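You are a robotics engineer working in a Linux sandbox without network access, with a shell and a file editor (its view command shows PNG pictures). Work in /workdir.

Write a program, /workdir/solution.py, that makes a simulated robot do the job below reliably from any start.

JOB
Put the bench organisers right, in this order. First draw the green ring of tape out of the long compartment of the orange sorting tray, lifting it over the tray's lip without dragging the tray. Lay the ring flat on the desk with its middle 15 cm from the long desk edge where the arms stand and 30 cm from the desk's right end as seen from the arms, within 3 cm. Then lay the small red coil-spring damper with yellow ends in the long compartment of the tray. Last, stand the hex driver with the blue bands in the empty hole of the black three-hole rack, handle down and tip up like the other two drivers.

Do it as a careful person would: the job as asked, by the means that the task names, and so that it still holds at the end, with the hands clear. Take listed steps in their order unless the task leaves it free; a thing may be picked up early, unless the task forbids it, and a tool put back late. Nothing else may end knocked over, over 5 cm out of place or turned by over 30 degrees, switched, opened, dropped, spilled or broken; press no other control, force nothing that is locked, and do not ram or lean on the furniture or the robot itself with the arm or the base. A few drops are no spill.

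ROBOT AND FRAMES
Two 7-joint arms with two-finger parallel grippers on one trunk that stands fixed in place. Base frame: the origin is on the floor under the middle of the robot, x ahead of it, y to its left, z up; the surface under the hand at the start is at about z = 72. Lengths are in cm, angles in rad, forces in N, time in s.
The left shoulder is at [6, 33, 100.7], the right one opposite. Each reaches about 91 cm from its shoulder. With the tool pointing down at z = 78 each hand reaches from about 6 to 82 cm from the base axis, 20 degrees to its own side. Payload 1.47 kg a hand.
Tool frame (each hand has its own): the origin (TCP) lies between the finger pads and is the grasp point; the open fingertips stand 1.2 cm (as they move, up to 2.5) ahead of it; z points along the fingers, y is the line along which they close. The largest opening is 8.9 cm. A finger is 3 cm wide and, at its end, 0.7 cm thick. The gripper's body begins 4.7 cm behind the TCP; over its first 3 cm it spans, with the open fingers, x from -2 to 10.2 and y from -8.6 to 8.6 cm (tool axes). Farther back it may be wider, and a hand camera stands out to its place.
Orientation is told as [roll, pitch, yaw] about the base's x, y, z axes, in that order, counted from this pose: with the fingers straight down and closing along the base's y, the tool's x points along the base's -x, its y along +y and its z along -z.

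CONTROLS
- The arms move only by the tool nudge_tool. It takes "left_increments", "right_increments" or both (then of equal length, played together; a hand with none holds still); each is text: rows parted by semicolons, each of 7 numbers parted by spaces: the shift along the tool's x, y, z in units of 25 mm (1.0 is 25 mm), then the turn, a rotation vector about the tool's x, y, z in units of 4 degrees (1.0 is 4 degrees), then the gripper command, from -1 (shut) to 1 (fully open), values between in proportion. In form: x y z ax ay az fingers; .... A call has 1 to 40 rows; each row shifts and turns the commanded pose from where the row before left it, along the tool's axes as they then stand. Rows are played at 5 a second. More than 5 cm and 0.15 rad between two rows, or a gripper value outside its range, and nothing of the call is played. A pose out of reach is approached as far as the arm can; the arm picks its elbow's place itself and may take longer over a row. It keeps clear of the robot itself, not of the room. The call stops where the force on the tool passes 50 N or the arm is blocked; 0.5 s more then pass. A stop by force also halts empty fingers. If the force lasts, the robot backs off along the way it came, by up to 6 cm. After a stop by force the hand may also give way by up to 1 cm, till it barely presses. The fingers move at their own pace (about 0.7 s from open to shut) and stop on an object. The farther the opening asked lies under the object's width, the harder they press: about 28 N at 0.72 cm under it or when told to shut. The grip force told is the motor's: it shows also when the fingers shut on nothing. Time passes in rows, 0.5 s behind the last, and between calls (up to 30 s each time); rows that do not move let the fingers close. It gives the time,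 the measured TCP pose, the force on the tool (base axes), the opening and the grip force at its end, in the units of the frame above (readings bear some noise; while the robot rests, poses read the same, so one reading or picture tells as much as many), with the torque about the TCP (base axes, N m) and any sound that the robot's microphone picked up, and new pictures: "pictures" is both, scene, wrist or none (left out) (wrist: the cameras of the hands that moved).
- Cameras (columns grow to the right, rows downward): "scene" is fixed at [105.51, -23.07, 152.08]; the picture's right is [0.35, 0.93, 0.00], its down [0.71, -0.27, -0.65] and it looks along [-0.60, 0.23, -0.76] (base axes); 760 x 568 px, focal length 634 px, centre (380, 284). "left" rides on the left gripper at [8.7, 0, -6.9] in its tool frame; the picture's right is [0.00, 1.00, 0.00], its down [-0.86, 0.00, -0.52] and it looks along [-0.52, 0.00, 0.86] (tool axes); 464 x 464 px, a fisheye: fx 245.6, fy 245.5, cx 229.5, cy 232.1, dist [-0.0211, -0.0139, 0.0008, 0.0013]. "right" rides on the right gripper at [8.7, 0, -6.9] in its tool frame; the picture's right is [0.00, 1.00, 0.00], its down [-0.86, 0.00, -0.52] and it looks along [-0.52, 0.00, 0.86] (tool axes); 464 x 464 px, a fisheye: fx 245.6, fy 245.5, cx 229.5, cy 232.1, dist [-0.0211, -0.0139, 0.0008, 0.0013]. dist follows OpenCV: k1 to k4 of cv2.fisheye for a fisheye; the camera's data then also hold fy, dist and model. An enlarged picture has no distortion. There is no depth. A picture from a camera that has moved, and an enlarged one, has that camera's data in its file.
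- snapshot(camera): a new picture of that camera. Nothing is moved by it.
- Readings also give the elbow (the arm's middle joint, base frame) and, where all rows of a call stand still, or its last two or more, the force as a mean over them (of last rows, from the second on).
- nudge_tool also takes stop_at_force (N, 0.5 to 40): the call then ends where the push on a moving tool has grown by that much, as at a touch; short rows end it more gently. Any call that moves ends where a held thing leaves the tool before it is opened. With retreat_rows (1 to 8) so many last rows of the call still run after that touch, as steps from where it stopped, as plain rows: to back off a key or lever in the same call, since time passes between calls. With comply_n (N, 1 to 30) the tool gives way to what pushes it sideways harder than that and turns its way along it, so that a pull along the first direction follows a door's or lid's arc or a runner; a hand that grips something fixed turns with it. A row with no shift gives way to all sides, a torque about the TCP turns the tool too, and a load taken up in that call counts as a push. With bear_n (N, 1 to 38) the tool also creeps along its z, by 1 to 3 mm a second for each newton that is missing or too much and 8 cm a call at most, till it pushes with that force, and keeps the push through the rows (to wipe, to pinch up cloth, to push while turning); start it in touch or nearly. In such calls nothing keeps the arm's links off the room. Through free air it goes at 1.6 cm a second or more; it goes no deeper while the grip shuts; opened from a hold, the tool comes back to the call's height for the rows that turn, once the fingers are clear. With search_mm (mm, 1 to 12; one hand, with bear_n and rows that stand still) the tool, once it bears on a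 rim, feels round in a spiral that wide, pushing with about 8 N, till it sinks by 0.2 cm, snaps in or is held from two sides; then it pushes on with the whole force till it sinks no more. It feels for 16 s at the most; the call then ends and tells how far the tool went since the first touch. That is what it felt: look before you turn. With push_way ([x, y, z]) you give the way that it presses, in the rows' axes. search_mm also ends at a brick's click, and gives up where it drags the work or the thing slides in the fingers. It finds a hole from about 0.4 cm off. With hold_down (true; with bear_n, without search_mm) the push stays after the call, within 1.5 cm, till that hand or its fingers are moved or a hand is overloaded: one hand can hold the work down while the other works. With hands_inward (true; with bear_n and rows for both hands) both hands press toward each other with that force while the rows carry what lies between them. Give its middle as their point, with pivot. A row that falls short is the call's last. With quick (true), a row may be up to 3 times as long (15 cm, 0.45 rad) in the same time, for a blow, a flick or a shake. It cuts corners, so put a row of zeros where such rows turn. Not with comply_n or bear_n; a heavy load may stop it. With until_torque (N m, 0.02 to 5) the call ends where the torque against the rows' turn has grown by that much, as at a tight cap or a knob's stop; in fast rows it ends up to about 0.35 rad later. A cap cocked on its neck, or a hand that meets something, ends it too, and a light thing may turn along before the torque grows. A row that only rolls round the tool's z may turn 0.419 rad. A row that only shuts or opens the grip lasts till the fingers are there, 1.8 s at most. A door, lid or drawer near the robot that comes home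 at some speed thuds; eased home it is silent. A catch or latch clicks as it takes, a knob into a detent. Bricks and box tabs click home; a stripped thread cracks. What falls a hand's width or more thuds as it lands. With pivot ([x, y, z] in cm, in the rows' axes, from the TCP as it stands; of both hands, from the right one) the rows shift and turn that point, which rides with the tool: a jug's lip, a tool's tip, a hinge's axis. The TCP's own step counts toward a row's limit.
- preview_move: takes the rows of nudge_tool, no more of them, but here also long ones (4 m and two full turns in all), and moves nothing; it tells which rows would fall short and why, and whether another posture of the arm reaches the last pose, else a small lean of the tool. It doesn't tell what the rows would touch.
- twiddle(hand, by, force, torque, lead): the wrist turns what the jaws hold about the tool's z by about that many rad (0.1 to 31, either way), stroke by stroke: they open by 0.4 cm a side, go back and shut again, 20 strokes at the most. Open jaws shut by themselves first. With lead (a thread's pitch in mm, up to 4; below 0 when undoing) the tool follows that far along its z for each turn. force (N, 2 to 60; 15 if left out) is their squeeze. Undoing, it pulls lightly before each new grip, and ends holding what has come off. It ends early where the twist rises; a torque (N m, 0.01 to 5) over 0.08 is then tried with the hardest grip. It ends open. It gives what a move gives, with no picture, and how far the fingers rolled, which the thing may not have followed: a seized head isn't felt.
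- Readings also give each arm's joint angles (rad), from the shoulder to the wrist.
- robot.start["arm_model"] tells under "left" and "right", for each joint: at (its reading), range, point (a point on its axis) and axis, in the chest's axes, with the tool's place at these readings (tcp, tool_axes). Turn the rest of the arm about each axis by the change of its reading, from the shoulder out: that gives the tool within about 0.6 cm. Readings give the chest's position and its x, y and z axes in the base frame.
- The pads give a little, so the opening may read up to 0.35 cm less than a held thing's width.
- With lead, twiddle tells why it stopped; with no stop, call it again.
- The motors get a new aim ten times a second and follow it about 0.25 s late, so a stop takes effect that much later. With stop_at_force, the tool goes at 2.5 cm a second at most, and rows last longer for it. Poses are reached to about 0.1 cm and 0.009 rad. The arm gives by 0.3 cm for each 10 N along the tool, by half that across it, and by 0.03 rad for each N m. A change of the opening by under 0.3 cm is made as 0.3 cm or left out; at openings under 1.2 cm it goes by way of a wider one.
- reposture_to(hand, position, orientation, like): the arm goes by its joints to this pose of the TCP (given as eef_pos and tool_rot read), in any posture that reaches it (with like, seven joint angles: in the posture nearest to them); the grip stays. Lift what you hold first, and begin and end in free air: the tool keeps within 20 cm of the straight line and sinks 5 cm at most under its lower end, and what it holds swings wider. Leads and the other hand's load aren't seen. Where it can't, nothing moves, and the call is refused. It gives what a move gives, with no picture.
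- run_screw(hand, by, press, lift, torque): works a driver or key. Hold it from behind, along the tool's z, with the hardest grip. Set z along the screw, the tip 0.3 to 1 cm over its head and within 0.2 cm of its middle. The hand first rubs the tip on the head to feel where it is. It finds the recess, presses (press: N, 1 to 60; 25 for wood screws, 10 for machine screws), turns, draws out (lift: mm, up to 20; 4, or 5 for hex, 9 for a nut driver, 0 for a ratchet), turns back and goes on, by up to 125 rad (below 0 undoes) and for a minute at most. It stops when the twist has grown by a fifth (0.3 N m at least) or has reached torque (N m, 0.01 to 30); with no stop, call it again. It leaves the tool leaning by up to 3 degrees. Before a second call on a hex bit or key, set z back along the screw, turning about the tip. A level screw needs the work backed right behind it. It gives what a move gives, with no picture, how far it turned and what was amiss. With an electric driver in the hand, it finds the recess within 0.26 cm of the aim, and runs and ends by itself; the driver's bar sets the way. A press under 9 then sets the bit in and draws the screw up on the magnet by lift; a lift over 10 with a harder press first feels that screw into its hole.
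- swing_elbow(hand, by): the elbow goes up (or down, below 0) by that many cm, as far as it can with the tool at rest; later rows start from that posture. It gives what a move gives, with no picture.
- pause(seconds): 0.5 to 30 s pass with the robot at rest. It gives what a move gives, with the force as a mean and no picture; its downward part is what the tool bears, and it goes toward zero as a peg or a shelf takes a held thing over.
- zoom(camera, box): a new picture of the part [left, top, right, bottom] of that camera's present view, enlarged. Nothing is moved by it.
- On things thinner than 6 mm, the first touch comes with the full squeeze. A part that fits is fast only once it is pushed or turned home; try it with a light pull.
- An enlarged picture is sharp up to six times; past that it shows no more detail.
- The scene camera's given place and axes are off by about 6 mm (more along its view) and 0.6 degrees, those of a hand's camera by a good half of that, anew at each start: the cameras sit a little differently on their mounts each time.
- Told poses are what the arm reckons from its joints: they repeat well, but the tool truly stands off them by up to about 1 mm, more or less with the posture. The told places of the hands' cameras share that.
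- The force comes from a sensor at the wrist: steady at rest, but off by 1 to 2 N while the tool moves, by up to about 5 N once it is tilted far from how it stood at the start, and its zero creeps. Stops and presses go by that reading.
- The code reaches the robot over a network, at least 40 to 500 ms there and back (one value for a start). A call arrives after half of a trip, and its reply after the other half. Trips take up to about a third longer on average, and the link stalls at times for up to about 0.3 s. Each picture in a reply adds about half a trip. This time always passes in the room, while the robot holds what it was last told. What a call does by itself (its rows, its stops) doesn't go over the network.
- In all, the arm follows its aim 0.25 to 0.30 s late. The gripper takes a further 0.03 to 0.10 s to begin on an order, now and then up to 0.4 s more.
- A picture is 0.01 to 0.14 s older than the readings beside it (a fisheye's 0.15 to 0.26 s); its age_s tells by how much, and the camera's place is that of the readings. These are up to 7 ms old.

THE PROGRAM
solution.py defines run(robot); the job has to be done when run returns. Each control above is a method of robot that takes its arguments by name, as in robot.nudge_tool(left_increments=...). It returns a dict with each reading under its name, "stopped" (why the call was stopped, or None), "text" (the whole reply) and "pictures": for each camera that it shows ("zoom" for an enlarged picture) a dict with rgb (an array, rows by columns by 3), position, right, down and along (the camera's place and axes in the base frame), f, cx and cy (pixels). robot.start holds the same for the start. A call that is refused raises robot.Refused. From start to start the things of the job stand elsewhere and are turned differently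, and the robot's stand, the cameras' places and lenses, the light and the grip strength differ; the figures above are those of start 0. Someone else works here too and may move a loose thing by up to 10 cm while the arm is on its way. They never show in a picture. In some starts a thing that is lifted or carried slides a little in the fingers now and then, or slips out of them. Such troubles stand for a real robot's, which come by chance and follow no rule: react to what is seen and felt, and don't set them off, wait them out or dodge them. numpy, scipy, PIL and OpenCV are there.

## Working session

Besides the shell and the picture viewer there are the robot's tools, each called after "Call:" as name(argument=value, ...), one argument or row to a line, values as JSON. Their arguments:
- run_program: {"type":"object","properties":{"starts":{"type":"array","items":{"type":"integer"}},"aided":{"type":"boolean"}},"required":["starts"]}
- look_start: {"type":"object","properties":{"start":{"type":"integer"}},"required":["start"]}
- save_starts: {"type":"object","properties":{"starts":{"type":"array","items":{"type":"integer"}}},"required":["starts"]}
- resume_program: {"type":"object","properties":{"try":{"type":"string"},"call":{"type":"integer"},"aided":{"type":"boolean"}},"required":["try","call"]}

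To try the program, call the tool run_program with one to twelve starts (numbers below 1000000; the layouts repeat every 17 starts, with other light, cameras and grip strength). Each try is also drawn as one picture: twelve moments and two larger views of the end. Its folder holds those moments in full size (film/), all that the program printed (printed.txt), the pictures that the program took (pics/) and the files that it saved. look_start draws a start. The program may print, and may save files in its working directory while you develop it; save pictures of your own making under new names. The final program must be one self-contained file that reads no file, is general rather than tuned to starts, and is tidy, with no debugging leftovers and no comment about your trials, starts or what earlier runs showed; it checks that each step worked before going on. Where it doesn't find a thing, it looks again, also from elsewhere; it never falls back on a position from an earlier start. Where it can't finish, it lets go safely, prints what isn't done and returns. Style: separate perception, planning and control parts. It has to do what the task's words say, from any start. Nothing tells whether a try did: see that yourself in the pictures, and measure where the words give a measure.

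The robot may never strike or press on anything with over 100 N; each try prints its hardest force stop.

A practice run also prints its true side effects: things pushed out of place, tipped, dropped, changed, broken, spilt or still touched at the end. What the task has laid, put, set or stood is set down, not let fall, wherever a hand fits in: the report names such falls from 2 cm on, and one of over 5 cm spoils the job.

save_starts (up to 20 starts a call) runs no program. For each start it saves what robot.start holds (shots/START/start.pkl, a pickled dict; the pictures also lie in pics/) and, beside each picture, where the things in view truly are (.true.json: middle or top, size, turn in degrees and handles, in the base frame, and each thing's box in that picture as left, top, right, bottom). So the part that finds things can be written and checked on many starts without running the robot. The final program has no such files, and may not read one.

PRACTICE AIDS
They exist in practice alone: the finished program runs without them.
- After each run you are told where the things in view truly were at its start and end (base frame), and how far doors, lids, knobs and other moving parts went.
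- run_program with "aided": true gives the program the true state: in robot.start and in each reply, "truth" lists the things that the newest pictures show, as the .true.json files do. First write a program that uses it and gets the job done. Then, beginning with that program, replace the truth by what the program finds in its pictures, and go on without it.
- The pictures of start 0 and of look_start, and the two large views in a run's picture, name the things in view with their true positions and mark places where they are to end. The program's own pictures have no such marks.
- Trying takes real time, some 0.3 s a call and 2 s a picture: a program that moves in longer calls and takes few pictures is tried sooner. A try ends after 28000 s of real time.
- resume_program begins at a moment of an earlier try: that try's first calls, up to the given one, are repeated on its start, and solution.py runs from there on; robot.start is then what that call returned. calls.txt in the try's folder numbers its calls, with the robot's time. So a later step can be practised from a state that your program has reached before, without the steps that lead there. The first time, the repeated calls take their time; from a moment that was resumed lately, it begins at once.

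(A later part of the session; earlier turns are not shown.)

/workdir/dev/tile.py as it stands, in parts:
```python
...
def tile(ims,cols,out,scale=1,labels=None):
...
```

```bash
cd /workdir && ls dev runs shots && cat dev/s0_head.py dev/s1a_camera.py
```

```text
dev:
aided_job.py
kin0.py
probe2.py
probe3.py
probe4.py
s0_head.py
s1a_camera.py
s2_planning.py
s3_control.py
t_col.py
t_plan.py
t_plan2.py
t_plan3.py
tile.py

runs:
002_start0
003_start0
004_start10
005_start0
006_start10
006_start13
006_start14
006_start3
007_start10

shots:
0
1
10
11
12
13
14
15
16
2
3
4
5
6
7
8
9
"""Put the bench organisers right.

1. Lift the green tape ring out of the tray and lay it at the asked place on the desk.
2. Lay the red damper in the tray's long compartment.
3. Stand the blue-banded hex driver in the rack's empty hole.

The parts of this file: geometry, perception, planning, control, and the job itself.
Lengths are in cm, angles in rad, and places in the robot's base frame.
"""
from dataclasses import dataclass, replace

import cv2
import numpy as np
from scipy.optimize import least_squares, minimize
from scipy.spatial.transform import Rotation

# ======================================================================================
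# The things of the job, the robot's hand, and geometry
# ======================================================================================

DESK_Z = 72.0
TAPE_FROM_EDGE, TAPE_FROM_END = 15.0, 30.0

TAPE_RADIUS, TAPE_CORE_RADIUS, TAPE_HEIGHT = 3.1, 2.05, 1.9
TRAY_LENGTH, TRAY_WIDTH, TRAY_HEIGHT, TRAY_FLOOR = 15.0, 13.0, 2.2, 0.4
BAY_OFFSET, BAY_LENGTH, BAY_WIDTH = 3.7, 12.2, 6.8     # the tray's long compartment
DAMPER_LENGTH, DAMPER_RADIUS, DAMPER_END_GAP = 5.6, 0.7, 4.4
DRIVER_LENGTH, DRIVER_RADIUS = 16.8, 0.8
RACK_LENGTH, RACK_WIDTH, RACK_HEIGHT, RACK_FLOOR = 10.0, 4.0, 5.0, 0.4
HOLE_SIZE, HOLE_PITCH = 2.1, 3.2

FULL_OPENING = 8.9
FINGER_HALF_WIDTH = 1.5
CAMERA_IN_TOOL = np.array([8.7, 0.0, -6.9])

UP = np.array([0.0, 0.0, 1.0])
FINGERS_DOWN = np.diag([-1.0, 1.0, -1.0])


def wrap(angle, period=2 * np.pi):
    return (angle + period / 2) % period - period / 2


def heading(angle):
    return np.array([np.cos(angle), np.sin(angle), 0.0])


def bearing(vector):
    return float(np.arctan2(vector[1], vector[0]))


def at_height(point, z):
    return np.array([point[0], point[1], z], float)


def flat_distance(a, b):
    return float(np.hypot(a[0] - b[0], a[1] - b[1]))


def finger_reach(opening):
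    """How far the fingertips stand ahead of the TCP; they swing on an arc as they close."""
    return float(np.interp(opening, [0.0, 1.6, 3.6, 6.2, 8.0, 8.9], [2.47, 2.55, 2.5, 2.12, 1.6, 1.25]))


@dataclass(frozen=True, eq=False)
class Pose:
    """A tool pose whose closing line is level. The yaw is not wrapped: it tells the way round."""
    pos: np.ndarray
    yaw: float
    pitch: float = 0.0

    @property
    def axes(self):
        return Rotation.from_euler("xyz", [0.0, self.pitch, self.yaw]).as_matrix() @ FINGERS_DOWN

    def moved(self, shift):
        return replace(self, pos=self.pos + shift)

    def at(self, z):
        return replace(self, pos=at_height(self.pos, z))

    def steps_to(self, goal, shift, turn):
        """Evenly spaced poses up to the goal, no farther apart than shift and turn."""
        way, yaw, pitch = goal.pos - self.pos, goal.yaw - self.yaw, goal.pitch - self.pitch
        count = max(1, int(np.ceil(max(np.linalg.norm(way) / shift, np.hypot(yaw, pitch) / turn))))
        return [Pose(self.pos + way * k / count, self.yaw + yaw * k / count, self.pitch + pitch * k / count)
                for k in range(1, count)] + [goal]


def steps_along(start, poses, shift, turn):
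    steps = []
    for before, after in zip([start, *poses], poses):
        steps += before.steps_to(after, shift, turn)
    return steps


# ======================================================================================
# Perception: cameras and pictures
# ======================================================================================

@dataclass(frozen=True, eq=False)
class Camera:
    position: np.ndarray
    axes: np.ndarray          # columns: the picture's right, its down, and the line of sight
    focal: np.ndarray
    centre: np.ndarray
    size: tuple               # columns, rows
    fisheye: object           # the fisheye's coefficients, or None

    @classmethod
    def of(cls, picture):
        axes = np.column_stack([picture[key] for key in ("right", "down", "along")])
        return cls(np.array(picture["position"], float), Rotation.from_matrix(axes).as_matrix(),
                   np.array([picture["f"], picture.get("fy", picture["f"])], float),
                   np.array([picture["cx"], picture["cy"]], float), picture["rgb"].shape[1::-1],
                   np.array(picture["dist"], float) if picture.get("model") == "fisheye" else None)

    def project(self, points):
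        """Pixels of points (..., 3); what lies behind the camera lands far outside the picture."""
        local = (np.asarray(points, float) - self.position) @ self.axes
        depth = np.maximum(local[..., 2:], 1e-3)
        plane = local[..., :2] / depth
        if self.fisheye is not None:
            radius = np.linalg.norm(plane, axis=-1, keepdims=True) + 1e-9
            angle = np.arctan(radius)
            plane = plane / radius * angle * np.polyval([*self.fisheye[::-1], 1.0], angle ** 2)
        return np.where(local[..., 2:] > 1e-3, np.clip(plane * self.focal + self.centre, -1e4, 1e4), -1e4)

    def rays(self, pixels):
        plane = (np.asarray(pixels, float) - self.centre) / self.focal
        if self.fisheye is not None:
            radius = np.linalg.norm(plane, axis=-1, keepdims=True) + 1e-9
            angle = radius
            for _ in range(6):
                angle = radius / np.polyval([*self.fisheye[::-1], 1.0], angle ** 2)
            plane = plane / radius * np.tan(np.minimum(angle, 1.5))
        rays = np.concatenate([plane, np.ones_like(plane[..., :1])], axis=-1) @ self.axes.T
        return rays / np.linalg.norm(rays, axis=-1, keepdims=True)

    def on_plane(self, pixels, z):
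        rays = self.rays(pixels)
        return self.position + rays * (z - self.position[2]) / np.minimum(rays[..., 2:], -1e-3)

    def box_around(self, point, radius):
        """The part of the picture that shows a ball, for a zoom; None if it is out of view."""
        pixel = self.project(point)
        if np.any(pixel < 0) or np.any(pixel > self.size):
            return None
        span = radius * self.focal[0] / np.linalg.norm(point - self.position) / min(self.size)
        half = np.clip(span, 1 / 12, 0.35) * np.array(self.size)
        middle = np.clip(pixel, half, self.size - half)
        return [int(round(v)) for v in (*(middle - half), *(middle + half))]
```

```bash
cd /workdir && cat dev/s2_planning.py dev/s3_control.py
```

```text
# ======================================================================================
# Planning: arm postures
# ======================================================================================

TRAVEL_Z = 97.0          # height of the TCP for moves across the desk
CLUTTER_Z = 91.0         # nothing on the desk is taller
MAST = np.outer(np.arange(72.0, 150.0, 6.0), UP)[None]     # the pole between the shoulders
HAND_POINTS = np.array([[0, 0, -2], [0, 5.5, -6], [0, -5.5, -6], [8, 0, -8], [-3.5, 0, -10], [0, 0, -16], [0, 0, -24]])
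BEAM = 120               # postures kept at each step of a search


def _turns(axes, angles):
    """Rotation matrices about unit axes (n, 3) by angles (n,)."""
    return Rotation.from_rotvec(axes * angles[:, None]).as_matrix()


def _beads(start, end, count):
    return start[:, None] + (end - start)[:, None] * np.linspace(0, 1, count)[None, :, None]


def _gap(a, b):
    """Least distance between two sets of points, for each posture."""
    return np.linalg.norm(a[:, :, None] - b[:, None], axis=-1).min(axis=(1, 2))


class Kinematics:
    """One arm's model. Every method works on many postures (n, 7) at once."""

    def __init__(self, model, chest_position, chest_axes):
        chest = np.array(chest_axes, float).T
        self.zero = np.array(model["at"], float)
        self.low, self.high = np.array(model["range"], float).T
        self.points = np.array(model["point"]) @ chest.T + chest_position
        self.axes = np.array(model["axis"]) @ chest.T
        self.axes /= np.linalg.norm(self.axes, axis=1, keepdims=True)
        self.tcp = chest @ model["tcp"] + chest_position
        self.tool = chest @ np.array(model["tool_axes"], float).T
        self.shoulder = self.points[0]

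    def forward(self, q):
        """The TCP, the tool's axes, and each joint's point and axis."""
        turn, shift = np.tile(np.eye(3), (len(q), 1, 1)), np.zeros((len(q), 3))
        points, axes = [], []
        for k in range(7):
            points.append(turn @ self.points[k] + shift)
            axes.append(turn @ self.axes[k])
            joint = _turns(axes[k], q[:, k] - self.zero[k])
            turn = joint @ turn
            shift = np.einsum("nij,nj->ni", joint, shift - points[k]) + points[k]
        return turn @ self.tcp + shift, turn @ self.tool, np.stack(points, 1), np.stack(axes, 1)

    @staticmethod
    def _jacobian(tcp, points, axes):
        return np.concatenate([np.cross(axes, tcp[:, None] - points) / 100, axes], 2).transpose(0, 2, 1)

    def close_in(self, q, pose, rounds):
        """Least joint motion toward the pose, which is how the arm follows its rows."""
        goal_axes = pose.axes
        for _ in range(rounds):
            tcp, tool, points, axes = self.forward(q)
            error = np.c_[(pose.pos - tcp) / 100,
                          Rotation.from_matrix(goal_axes @ tool.transpose(0, 2, 1)).as_rotvec()]
            jac = self._jacobian(tcp, points, axes)
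            gram = jac @ jac.transpose(0, 2, 1) + 1e-5 * np.eye(6)
            step = np.einsum("nij,ni->nj", jac, np.linalg.solve(gram, error[..., None])[..., 0])
            q = q + step / np.maximum(1.0, np.abs(step).max(axis=1, keepdims=True) / 0.5)
        return q, np.linalg.norm(error, axis=1)

    def postures(self, pose, count=400):
        """A spread of postures that put the tool at the pose."""
        seeds = np.random.default_rng(0).uniform(self.low, self.high, (count, 7))
        q, error = self.close_in(seeds, pose, 25)
        q = wrap(q)
        return q[(error < 1e-3) & np.all((q > self.low) & (q < self.high), axis=1)]

    def _body(self, tcp, tool, points, axes):
        """Points on the shoulder with its column and the upper arm, on the forearm, and on the wrist and hand."""
        column = points[:, :1] - np.outer([6, 12, 18, 24], UP)
        shoulder = _beads(points[:, 0] - 5 * axes[:, 1], points[:, 0] + 5 * axes[:, 1], 2)
        inner = np.concatenate([column, shoulder, _beads(points[:, 0], points[:, 2], 6)], 1)
        hand = tcp[:, None] + np.einsum("nij,kj->nki", tool, HAND_POINTS)
        return inner, _beads(points[:, 3], points[:, 4], 6), np.concatenate([points[:, 4:5], hand], 1)

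    def outline(self, joints):
        return np.concatenate(self._body(*self.forward(joints[None])), 1)

    def strain(self, q, other):
        """How awkward each posture is: 0 is easy, and from 1 on it is not to be used."""
        tcp, tool, points, axes = self.forward(q)
        inner, forearm, outer = self._body(tcp, tool, points, axes)
        moving = np.concatenate([forearm, outer], 1)
        room = np.minimum(q - self.low, self.high - q)
        ease = np.linalg.svd(self._jacobian(tcp, points, axes), compute_uv=False)[:, -1]
        margins = [(np.delete(room, 3, axis=1).min(axis=1), 0.1, 0.7),      # value, least, easy
                   (room[:, 3], 0.1, 0.35),
                   (ease, 0.025, 0.08),
                   (points[:, 3, 2] - DESK_Z, 24.0, 36.0),
                   (points[:, 4, 2] - DESK_Z, 8.0, 14.0),
                   (_gap(outer, inner), 12.5, 17.0),
                   (_gap(moving, MAST), 11.0, 16.0),
                   (_gap(moving, other), 16.0, 24.0)]
        return np.max([np.clip((easy - value) / (easy - least), 0, None) for value, least, easy in margins], axis=0)

    def elbow_swung(self, q, pose, amount):
        """The postures after the joints have moved by this much with the tool at rest."""
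        tcp, _, points, axes = self.forward(q)
        idle = np.linalg.svd(self._jacobian(tcp, points, axes))[2][:, -1]
        return self.close_in(q + amount * idle, pose, 3)

    def swing_is_clear(self, start, ends, other):
        """Whether straight moves of the joints, to each of the ends, keep high and clear of the robot."""
        count = 16
        q = _beads(np.tile(start, (len(ends), 1)), ends, count).reshape(-1, 7)
        inner, forearm, outer = self._body(*self.forward(q))
        moving = np.concatenate([forearm, outer], 1)
        clear = ((moving[..., 2].min(axis=1) > CLUTTER_Z + 6.0) & (_gap(outer, inner) > 12.5)
                 & (_gap(moving, other) > 16.0) & (_gap(moving, MAST) > 12.0))
        return clear.reshape(-1, count).all(axis=1)


@dataclass(eq=False)
class Plan:
    """Steps of (pose, posture): with a posture the arm goes by its joints, without one by rows."""
    steps: list
    cost: float

    def up_to(self, goal):
        return self.steps[:1 + next(k for k, (pose, _) in enumerate(self.steps) if pose is goal)]


def plan_route(model, joints, other, start, legs, swing_first):
    """Beam search for easy postures along a route; None if there are none.

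    Each leg is (pose, free). On a free leg the arm may swing its elbow; on the others it only follows rows.
    With swing_first the arm first goes to the start by its joints, else it is there already.
    """
    q, cost, trail = joints[None], np.zeros(1), []
    if swing_first:
        q = model.postures(start)
        q = q[model.strain(q, other) < 1] if len(q) else q
        q = q[model.swing_is_clear(joints, q, other)] if len(q) else q
        if not len(q):
            return None
        cost = 0.05 * np.linalg.norm(q - joints, axis=1) + model.strain(q, other) ** 3
        trail.append((start, q, np.zeros(len(q), int), np.ones(len(q), bool)))
    allowed = max(1.0, model.strain(q, other).min() + 0.05)
    for goal, free in legs:
        for pose in start.steps_to(goal, 5.0, 0.25):
            moved, error = model.close_in(q, pose, 4)
            options = [(moved, error)]
            if free:
                options += [model.elbow_swung(moved, pose, amount) for amount in (-0.35, 0.35)]
            parent = np.tile(np.arange(len(q)), len(options))
            by_joints = np.arange(len(parent)) >= len(q)
            moved, error = (np.concatenate(part) for part in zip(*options))
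            strain = model.strain(moved, other)
            whirl = np.abs(moved - q[parent]).max(axis=1)
            total = cost[parent] + 0.3 * strain ** 3 + 0.1 * whirl ** 2 + 0.04 * by_joints
            order = np.argsort(total)
            order = order[((strain < allowed) & (error < 2e-3) & (whirl < 0.8))[order]]
            if not len(order):
                return None
            unlike = np.unique(np.round(moved[order] / 0.2), axis=0, return_index=True)[1]
            keep = order[np.sort(unlike)[:BEAM]]
            q, cost = moved[keep], total[keep]
            trail.append((pose, q, parent[keep], by_joints[keep]))
        start = goal
    steps, k = [], int(np.argmin(cost))
    for pose, postures, parent, by_joints in reversed(trail):
        steps.append((pose, postures[k] if by_joints[k] else None))
        k = parent[k]
    return Plan(steps[::-1], float(cost.min()))


def high_above(model, pose):
    """The pose at travel height, pushed outward where that would be too near the shoulder."""
    way = pose.pos - model.shoulder
    reach = max(33.0, float(np.hypot(way[0], way[1])))
    return replace(pose, pos=at_height(model.shoulder + reach * heading(bearing(way)), TRAVEL_Z))


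# ======================================================================================
# Control
# ======================================================================================

class Setback(Exception):
    """A step did not go as planned; it may be tried again."""


class Station:
    """The robot, its newest readings, its two arms and its fixed camera."""

    def __init__(self, robot):
        self.robot = robot
        self.readings = dict(robot.start)
        self.scene = Camera.of(robot.start["pictures"]["scene"])
        self.arms = {side: Arm(self, side) for side in ("left", "right")}

    def call(self, control, **arguments):
        try:
            reply = getattr(self.robot, control)(**arguments)
        except self.robot.Refused as refusal:
            raise Setback(f"{control} was refused: {refusal}") from refusal
        self.readings.update(reply)
        return reply

    def snapshot(self, name):
        return View(self.call("snapshot", camera=name)["pictures"][name])

    def zoom(self, name, box):
        return View(self.call("zoom", camera=name, box=box)["pictures"]["zoom"])


class Arm:
    def __init__(self, station, side):
        start = station.robot.start
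        self.station, self.side = station, side
        self.model = Kinematics(start["arm_model"][side], np.array(start["chest position"]), start["chest axes"])
        self.aimed_yaw = 0.0
        self.aimed_opening = FULL_OPENING
        camera = Camera.of(start["pictures"][side])
        self.mount = replace(camera, position=(camera.position - self.pose.pos) @ self.axes,
                             axes=self.axes.T @ camera.axes)

    # ---- readings

    def _read(self, name):
        return np.array(self.station.readings[f"{self.side}_{name}"], float)

    @property
    def other(self):
        return self.station.arms["left" if self.side == "right" else "right"]

    @property
    def joints(self):
        return self._read("joint angles")

    @property
    def opening(self):
        return float(self._read("width"))

    @property
    def axes(self):
        return Rotation.from_euler("xyz", self._read("tool_rot")).as_matrix() @ FINGERS_DOWN

    @property
    def pose(self):
        axes = self.axes
        yaw = self.aimed_yaw + wrap(bearing(axes[:, 1]) - np.pi / 2 - self.aimed_yaw)
        return Pose(self._read("eef_pos"), yaw, float(np.arctan2(axes[2, 0], -axes[2, 2])))

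    @property
    def camera(self):
        return replace(self.mount, position=self.pose.pos + self.axes @ self.mount.position,
                       axes=self.axes @ self.mount.axes)

    @property
    def outline(self):
        return self.model.outline(self.joints)

    # ---- moves

    def _send(self, rows, **options):
        """Play rows of (shift, turn) in the tool's axes; returns why the arm was stopped, or None."""
        fingers = 2 * self.aimed_opening / FULL_OPENING - 1
        text = ";".join(" ".join(f"{value:.5f}" for value in (*(shift / 2.5), *(np.degrees(turn) / 4), fingers))
                        for shift, turn in rows)
        return self.station.call("nudge_tool", **{f"{self.side}_increments": text}, **options)["stopped"]

    def _play(self, steps, **options):
        pos, axes, rows = self.pose.pos, self.axes, []
        for step in steps:
            rows.append((axes.T @ (step.pos - pos), Rotation.from_matrix(axes.T @ step.axes).as_rotvec()))
            pos, axes = step.pos, step.axes
        for first in range(0, len(rows), 40):
            self.aimed_yaw = steps[first:first + 40][-1].yaw
            stopped = self._send(rows[first:first + 40], **options)
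            if stopped:
                return stopped
        return None

    def _check_arrival(self, goal, stopped):
        if stopped:
            raise Setback(f"the {self.side} arm was stopped: {stopped}")
        off = Rotation.from_matrix(self.axes.T @ goal.axes).magnitude()
        if np.linalg.norm(self.pose.pos - goal.pos) > 0.5 or off > 0.05:
            raise Setback(f"the {self.side} arm fell short of its goal")

    def move(self, *poses, pace=3.0):
        """Go along straight lines through the poses, pace cm to a row."""
        steps = steps_along(self.pose, poses, pace, min(0.13, 0.06 * pace))
        self._check_arrival(poses[-1], self._play(steps))

    def feel(self, goal, force=3.5, pace=0.2):
        """Go slowly toward the goal until something is touched; tells whether it was."""
        stopped = self._play(self.pose.steps_to(goal, pace, 0.03), stop_at_force=force)
        if stopped and "force" in stopped:
            return True
        self._check_arrival(goal, stopped)
        return False

    def swing(self, goal, posture):
        """Go by the joints to a posture, in stretches short enough to keep to the planned way."""
        start = self.joints
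        count = int(np.ceil(np.abs(posture - start).max() / 1.0))
        for k in range(1, count + 1):
            joints = start + (posture - start) * k / count
            tcp, tool = (part[0] for part in self.model.forward(joints[None])[:2])
            if k == count:
                tcp, tool = goal.pos, goal.axes
            angles = Rotation.from_matrix(tool @ FINGERS_DOWN).as_euler("xyz")
            stopped = self.station.call("reposture_to", hand=self.side, position=tcp.tolist(),
                                        orientation=angles.tolist(), like=joints.tolist())["stopped"]
            if stopped:
                raise Setback(f"the {self.side} arm was stopped: {stopped}")
        self.aimed_yaw = goal.yaw
        self._check_arrival(goal, None)

    def run(self, steps, pace=3.0):
        """Play the steps of a plan."""
        waiting = []
        for pose, posture in steps:
            if posture is None:
                waiting.append(pose)
                continue
            if waiting:
                self.move(*waiting, pace=pace)
                waiting = []
            self.swing(pose, posture)
        if waiting:
            self.move(*waiting, pace=pace)

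    def set_fingers(self, opening):
        self.aimed_opening = opening
        self._send([(np.zeros(3), np.zeros(3))])

    def shift(self, way, pace=2.0):
        """Move by a vector from wherever the tool is, without turning it; returns why it was stopped."""
        count = int(np.clip(np.ceil(np.linalg.norm(way) / pace), 1, 40))
        return self._send([(self.axes.T @ way / count, np.zeros(3))] * count)

    def plan(self, legs, start=None):
        """A plan for the legs: from where the arm is, or with a swing to the start first."""
        return plan_route(self.model, self.joints, self.other.outline, start or self.pose, legs, start is not None)

    # ---- its camera

    def snapshot(self):
        return self.station.snapshot(self.side)

    def look(self, point, radius):
        box = self.camera.box_around(point, radius)
        return self.station.zoom(self.side, box) if box else self.snapshot()
```

```bash
cd /workdir && cat dev/aided_job.py dev/tile.py
```

```text
import pickle
class View:
    def __init__(s,p): s.p=p
T={}; SH=[]; TAG=['']
def tc(n): t=T[n]; return np.array(t.get('centre',t.get('top')),float),np.radians(t['yaw'])
_call=Station.call
def call(st,control,**a):
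    r=_call(st,control,**a); note(st,r)
    h=a.get('hand') or ('left' if 'left_increments' in a else 'right' if 'right_increments' in a else None)
    if h: print(control[:3],h[0],np.round(r[h+'_eef_pos'],1),np.round(r[h+'_joint angles'],1),r[h+'_width'],r['t'],(r['stopped'] or '')[:150])
    return r
Station.call=call
REL={}
def note(st,r):
    for t in r.get('truth',[]):
        n=t['name']
        if n=='sorting tray' and 'top' in t: n='comp'
        o=T.get(n); T[n]=t
        c=lambda t:np.array(t.get('centre',t.get('top')))
        if not o or 'moves' in t or n in ('wheel nut','ball bearing','rod end'): continue
        held=[a for a in st.arms.values() if np.linalg.norm(a.pose.pos-c(t))<5 and a.aimed_opening<a.opening-0.5]
        if held and any(k in n for k in ['tape','damper','blue']):
            a=held[0]; rel=a.axes.T@(c(t)-a.pose.pos)
            if n not in REL or np.abs(REL[n]-rel).max()>0.2: print('  *held',n,np.round(rel,2),t.get('yaw'),t.get('tilt'),a.opening,r.get('t')); REL[n]=rel
        elif np.abs(c(o)-c(t)).max()>0.25: print('  *moved',n,c(o),o.get('yaw'),'->',c(t),t.get('yaw'),t.get('tilt'),TAG[0],r.get('t'))
    for c,p in r.get('pictures',{}).items():
        SH.append(dict(cam=c,pic=p,truth=dict(T),tag=TAG[0],tools={h:(a.pose.pos,a.axes,a.opening) for h,a in st.arms.items()}))
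def rise(arm):
    if arm.pose.pos[2]<84: arm.shift(UP*(84-arm.pose.pos[2]))
    if arm.pose.pos[2]<TRAVEL_Z-1: arm.shift(high_above(arm.model,arm.pose).pos-arm.pose.pos,3)
def goto(arm,pose):
    rise(arm)
    arm.run(arm.plan([],pose).steps)
def park(arm): goto(arm,Pose(np.array([32,55 if arm.side=='left' else -55,104.]),0.8 if arm.side=='left' else -0.8))
def best(opts):
    o=[(plan_route(a.model,a.joints,a.other.outline[:,:6],s,l,True),a,s,l) for a,s,l in opts]; o=[x for x in o if x[0]]
    print('  plans',[(x[1].side,round(x[0].cost,2)) for x in o])
    if not o: raise Setback('no plan')
    return min(o,key=lambda x:x[0].cost)
def simple(st,name,sides,yaw0,goal,gyaw,zg,w0,w1,w2,zp):
    for k in range(4):
      try:
        c,yaw=tc(name); yaw=yaw0 if yaw0 is not None else yaw
        opts=[]
        for side in sides:
            for y in [yaw,yaw+np.pi]:
                g=Pose(at_height(c,zg),y); e=Pose(at_height(goal,zp),y+(wrap(gyaw-y,np.pi) if gyaw is not None else 0))
                opts.append((st.arms[side],high_above(st.arms[side].model,g),[(g.at(82),0),(g,0),(g.at(79),0),(e.at(79),1),(e,0),(e.at(84),0)]))
        pl,a,s,l=best(opts)
        if abs(a.other.pose.pos[1])<54: park(a.other)
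        a.aimed_opening=FULL_OPENING
        a.run(a.plan(l,s).up_to(s)); TAG[0]=name+' high'; a.look(c,10)
        if flat_distance(tc(name)[0],c)>0.5: continue
        g=l[1][0]; a.aimed_opening=w0; a.move(g.at(82)); TAG[0]=name+' low'; a.snapshot()
        if flat_distance(tc(name)[0],c)>0.5: a.move(s); continue
        a.move(g.moved(UP*2.3)); a.feel(g); a.set_fingers(w1); TAG[0]=name+' grasp'; a.snapshot()
        a.move(g.at(79),pace=1); e=l[4][0]; a.run(a.plan([(e.at(79),1),(e,0)]).steps[:-1],pace=2); TAG[0]=name+' carried'; a.snapshot()
        a.move(e.moved(UP*1),pace=1)
        a.feel(e.moved(-UP*1)); a.set_fingers(w2); rise(a); TAG[0]=name+' done'; a.look(goal,10)
        return
      except Setback as x:
        print('  SETBACK',x); TAG[0]=name+' setback'; a.set_fingers(w0); rise(a); a.snapshot(); st.snapshot('scene')
def run(robot):
  st=Station(robot); note(st,robot.start); L,R=st.arms['left'],st.arms['right']
  try:
    TAG[0]='survey'
    for a,y in [(L,30),(R,-30)]:
        goto(a,Pose(np.array([40,y,108.]),0.5*np.sign(y))); a.snapshot()
    park(L); park(R); st.snapshot('scene')
    dyaw=tc('desk front')[1]+np.pi/2
    goal=tc('desk front')[0]+heading(dyaw)*1-heading(dyaw+np.pi/2)*48
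    simple(st,'insulating tape',['right','left'],dyaw,goal,None,74.85,8.0,5,8,74.5)
    simple(st,'spare damper',['left','right'],None,tc('comp')[0],tc('comp')[1],74.7,4,0,2.6,75.0)
    rise(R); park(L) if L.pose.pos[1]<54 else 0; a=R; hole,ry=tc('left rack hole'); ry+=np.pi/2; TAG[0]='rack'
    a.set_fingers(8.9)
    for y in [ry-np.pi/2,ry+np.pi/2]:
        goto(a,Pose(at_height(hole+heading(y)*8.7,TRAVEL_Z),y)); a.look(hole+UP*4.6-heading(ry+np.pi/2)*3,8)
    B=np.radians(15); name='blue banded hex driver'
    for k in range(4):
      try:
        c,yaw=tc(name); yaw+=np.pi/2
        g=Pose(c+heading(yaw)*0.8,yaw,-B); g=g.moved(-g.axes[:,2]*2.1).at(74.85); end=g.axes.T@(c+heading(yaw)*8.4-g.pos)
        opts=[]
        d=wrap(ry+np.pi-yaw)
        for turn in [d,d-np.copysign(2*np.pi,d)]:
            e=Pose(hole,yaw+turn,np.pi/2-B); e=e.moved(-e.axes@end); up=e.moved(UP*6); mid=up.moved(-heading(ry)*9)
            opts.append((a,high_above(a.model,g),[(g.at(84),1),(g,0),(g.at(80),0),(mid,1),(up,1),(e,0),(e.moved(-e.axes[:,2]*6),0)]))
        pl,a,s,l=best(opts); a.run(pl.up_to(s)); TAG[0]='driver high'; a.look(c,12)
        if flat_distance(tc(name)[0],c)>0.5: continue
        a.aimed_opening=4; a.run(pl.up_to(l[0][0])[1:]); TAG[0]='driver low'; a.snapshot()
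        if flat_distance(tc(name)[0],c)>0.5: a.move(s); continue
        a.move(g.moved(UP*1.8)); a.feel(g.moved(-UP*0.5)); a.set_fingers(0); TAG[0]='driver grasp'; a.snapshot(); st.zoom('right',[130,40,330,380])
        a.move(g.at(80),pace=1); mid,up,e,out=[x[0] for x in l[3:]]
        pl=a.plan(l[3:]); a.run(pl.up_to(mid),pace=2); TAG[0]='driver mid'; a.snapshot();st.zoom('right',[130,40,330,380])
        a.run(a.plan(l[4:]).up_to(up),pace=1.5); a.move(up); TAG[0]='driver over'; a.snapshot();
        b=st.scene.box_around(hole+UP*9,13)
        if b: st.zoom('scene',b)
        print('  over',tc(name)[0]-hole,T[name]['tilt'])
        a.feel(e.moved(-UP*1),pace=.3); print('  depth',a.pose.pos-e.pos); a.snapshot()
        if a.pose.pos[2]>e.pos[2]+2: raise Setback('rim')
        a.set_fingers(2.4); a.move(a.pose.moved(-e.axes[:,2]*6),pace=1); TAG[0]='driver done'; a.snapshot(); a.move(a.pose.at(100)); break
      except Setback as x:
        print('  SETBACK',x); TAG[0]='driver setback'; a.snapshot(); st.snapshot('scene'); break
  finally:
    pickle.dump(SH,open('shots.pkl','wb'))
import sys,cv2,numpy as np
def tile(ims,cols,out,scale=1,labels=None):
    ims=[cv2.imread(i) if isinstance(i,str) else i for i in ims]
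    h=max(i.shape[0] for i in ims); w=max(i.shape[1] for i in ims)
    rows=(len(ims)+cols-1)//cols
    o=np.zeros((rows*h,cols*w,3),np.uint8)
    for k,i in enumerate(ims):
        i=i.copy()
        if i.ndim==2: i=cv2.cvtColor(i,cv2.COLOR_GRAY2BGR)
        if labels: cv2.putText(i,str(labels[k]),(5,20),0,0.6,(0,255,255),2)
        o[k//cols*h:k//cols*h+i.shape[0],k%cols*w:k%cols*w+i.shape[1]]=i
    if scale!=1: o=cv2.resize(o,None,fx=scale,fy=scale,interpolation=cv2.INTER_AREA if scale<1 else cv2.INTER_CUBIC)
    cv2.imwrite(out,o)
```

View /workdir/start0/pics/000_scene.png

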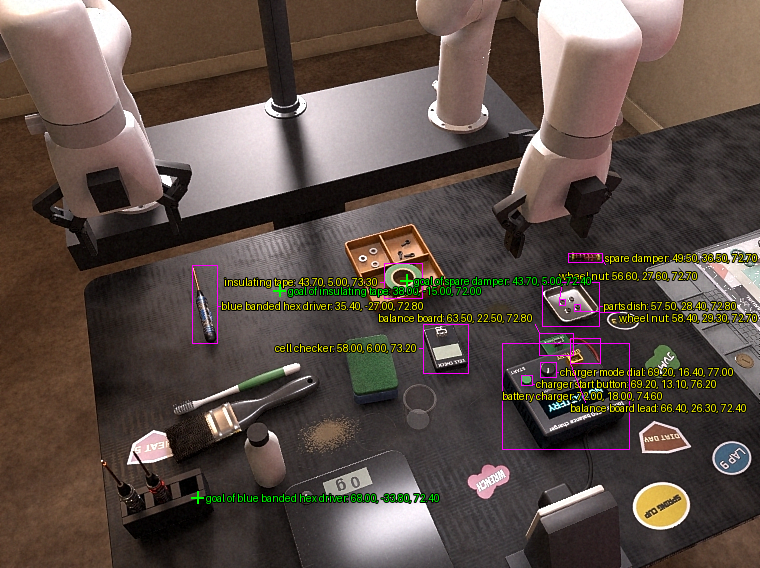

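```bash
cd /workdir && ls shots/0 shots/0/pics view && python3 -c "
import json,glob
for f in sorted(glob.glob('shots/0/**/*scene*.true.json',recursive=True)):
    d=json.load(open(f))
    for t in (d if isinstance(d,list) else d.get('things',d)): print(t)
"
```

```text
shots/0:
pics
start.pkl

shots/0/pics:
000_left.json
000_left.png
000_left.true.json
000_right.json
000_right.png
000_right.true.json
000_scene.json
000_scene.png
000_scene.true.json

view:
a.jpg
b.jpg
sc0.jpg
sc1.jpg
sc2.jpg
sc3.jpg
{'name': 'insulating tape', 'centre': [43.7, 5.0, 73.3], 'size': [6.2, 6.2, 1.9], 'yaw': -90.0, 'tilt': 0, 'foot_top_z': [72.4, 74.3], 'box': [384, 263, 422, 298]}
{'name': 'desk front', 'top': [37.0, 33.0, 72.0], 'size': [132.0, 25.0], 'yaw': -90.0}
{'name': 'spare damper', 'centre': [49.5, 36.5, 72.7], 'size': [5.6, 1.4, 1.4], 'yaw': -115.0, 'tilt': 0, 'foot_top_z': [72.0, 73.4], 'box': [568, 253, 602, 262]}
{'name': 'sorting tray', 'top': [43.7, 5.0, 72.4], 'size': [11.6, 6.4], 'yaw': -90.0}
{'name': 'blue banded hex driver', 'centre': [35.4, -27.0, 72.8], 'size': [1.6, 1.6, 16.8], 'yaw': -90.0, 'tilt': 90, 'foot_top_z': [72.0, 73.6], 'box': [192, 265, 217, 343]}
{'name': 'left rack hole', 'top': [68.0, -33.8, 72.4], 'size': [2.1, 2.1], 'yaw': -90.0}
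{'name': 'charger mode dial', 'centre': [69.2, 16.4, 77.0], 'handles': [[69.2, 16.4, 77.2]], 'moves': 'turns', 'axis': [0.0, 0.0, -1.0], 'pivot': [69.2, 16.4, 76.0], 'now': 35.0, 'shut_open': [-35.0, 35.0], 'box': [540, 362, 556, 377]}
{'name': 'charger start button', 'centre': [69.2, 13.1, 76.2], 'handles': [[69.2, 13.1, 76.5]], 'moves': 'slides', 'axis': [0.0, 0.0, -1.0], 'now': -0.0, 'shut_open': [0.0, 0.2], 'box': [521, 375, 532, 385]}
{'name': 'balance board', 'centre': [63.5, 22.5, 72.8], 'size': [4.5, 3.0, 1.5], 'yaw': -90.0, 'tilt': 0, 'foot_top_z': [72.0, 73.5], 'box': [539, 333, 573, 355]}
{'name': 'battery charger', 'centre': [72.0, 18.0, 74.6], 'size': [13.5, 11.5, 5.2], 'yaw': -90.0, 'tilt': 0, 'foot_top_z': [72.0, 77.2], 'box': [502, 343, 629, 449]}
{'name': 'wheel nut', 'centre': [58.4, 27.6, 72.7], 'size': [0.9, 0.8, 0.6], 'yaw': -30.0, 'tilt': 0, 'foot_top_z': [72.4, 73.0]}
{'name': 'wheel nut', 'centre': [56.6, 27.6, 72.7], 'size': [0.9, 0.8, 0.6], 'yaw': -70.0, 'tilt': 0, 'foot_top_z': [72.4, 73.0], 'box': [559, 299, 565, 305]}
{'name': 'balance board lead', 'centre': [66.4, 26.3, 72.4], 'corners': [[69.0, 24.7, 73.2], [69.0, 26.2, 72.6], [63.8, 26.3, 72.3], [63.5, 24.7, 72.3]], 'top_z': 73.2, 'box': [570, 338, 600, 363]}
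{'name': 'parts dish', 'centre': [57.5, 28.4, 72.8], 'size': [7.0, 7.0, 1.6], 'yaw': -90.0, 'tilt': 0, 'foot_top_z': [72.0, 73.6], 'box': [542, 282, 599, 326]}
{'name': 'cell checker', 'centre': [58.0, 6.0, 73.2], 'size': [5.0, 7.5, 2.3], 'yaw': -98.0, 'tilt': 0, 'foot_top_z': [72.0, 74.3], 'box': [423, 324, 468, 373]}
{'name': 'wheel nut', 'centre': [58.4, 29.3, 72.7], 'size': [0.9, 0.8, 0.6], 'yaw': -50.0, 'tilt': 0, 'foot_top_z': [72.4, 73.0], 'box': [574, 304, 580, 311]}
```

```bash
cd /workdir && cat > /tmp/v.py <<'E'
import pickle,sys,cv2,numpy as np
sys.path.insert(0,'dev')
from tile import tile
S=pickle.load(open(sys.argv[1],'rb'))
for k,s in enumerate(S): print(k,s['cam'],s['tag'],s['pic']['rgb'].shape,round(s['pic']['f']),np.round(s['pic']['position'],0))
tile([cv2.resize(s['pic']['rgb'][...,::-1].copy(),(380,380 if s['pic']['rgb'].shape[1]==464 else 284),interpolation=cv2.INTER_AREA) for s in S],5,'view/a.jpg',1,[f"{k} {s['tag'][-16:]}" for k,s in enumerate(S)])
E
python3 /tmp/v.py runs/006_start3/shots.pkl
```

```text
0 scene  (568, 760, 3) 672 [104.  29. 142.]
1 right  (464, 464, 3) 246 [ 44. -18. 101.]
2 left  (464, 464, 3) 246 [ 33.  21. 110.]
3 left survey (464, 464, 3) 246 [ 32.  26. 115.]
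4 right survey (464, 464, 3) 246 [ 32. -26. 115.]
5 scene survey (568, 760, 3) 672 [104.  29. 142.]
6 zoom insulating tape high (464, 464, 3) 620 [ 35.  15. 104.]
7 right insulating tape low (464, 464, 3) 246 [35. 15. 89.]
8 right insulating tape grasp (464, 464, 3) 246 [35. 15. 82.]
9 right insulating tape carried (464, 464, 3) 246 [29. -5. 86.]
10 zoom insulating tape done (464, 464, 3) 642 [ 29.  -5. 104.]
11 zoom spare damper high (464, 464, 3) 731 [ 47.  27. 104.]
12 left spare damper low (464, 464, 3) 246 [41. 28. 89.]
13 left spare damper grasp (464, 464, 3) 246 [41. 28. 82.]
14 left spare damper carried (464, 464, 3) 246 [44.  6. 86.]
15 zoom spare damper done (464, 464, 3) 638 [ 44.   6. 104.]
16 zoom rack (464, 464, 3) 567 [ 68. -24. 104.]
17 zoom rack (464, 464, 3) 385 [ 68. -24. 104.]
18 zoom driver high (464, 464, 3) 361 [ 25. -17. 101.]
19 right driver low (464, 464, 3) 246 [ 25. -17.  89.]
20 right driver grasp (464, 464, 3) 246 [ 25. -17.  79.]
21 zoom driver grasp (464, 464, 3) 246 [ 25. -17.  79.]
22 right driver mid (464, 464, 3) 246 [ 52. -24.  97.]
23 zoom driver mid (464, 464, 3) 246 [ 52. -24.  97.]
24 right driver over (464, 464, 3) 246 [ 61. -24.  97.]
25 zoom driver over (568, 760, 3) 1919 [104.  29. 142.]
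26 right driver over (464, 464, 3) 246 [ 61. -24.  91.]
27 right driver done (464, 464, 3) 246 [ 56. -24.  92.]
```

View /workdir/view/a.jpg

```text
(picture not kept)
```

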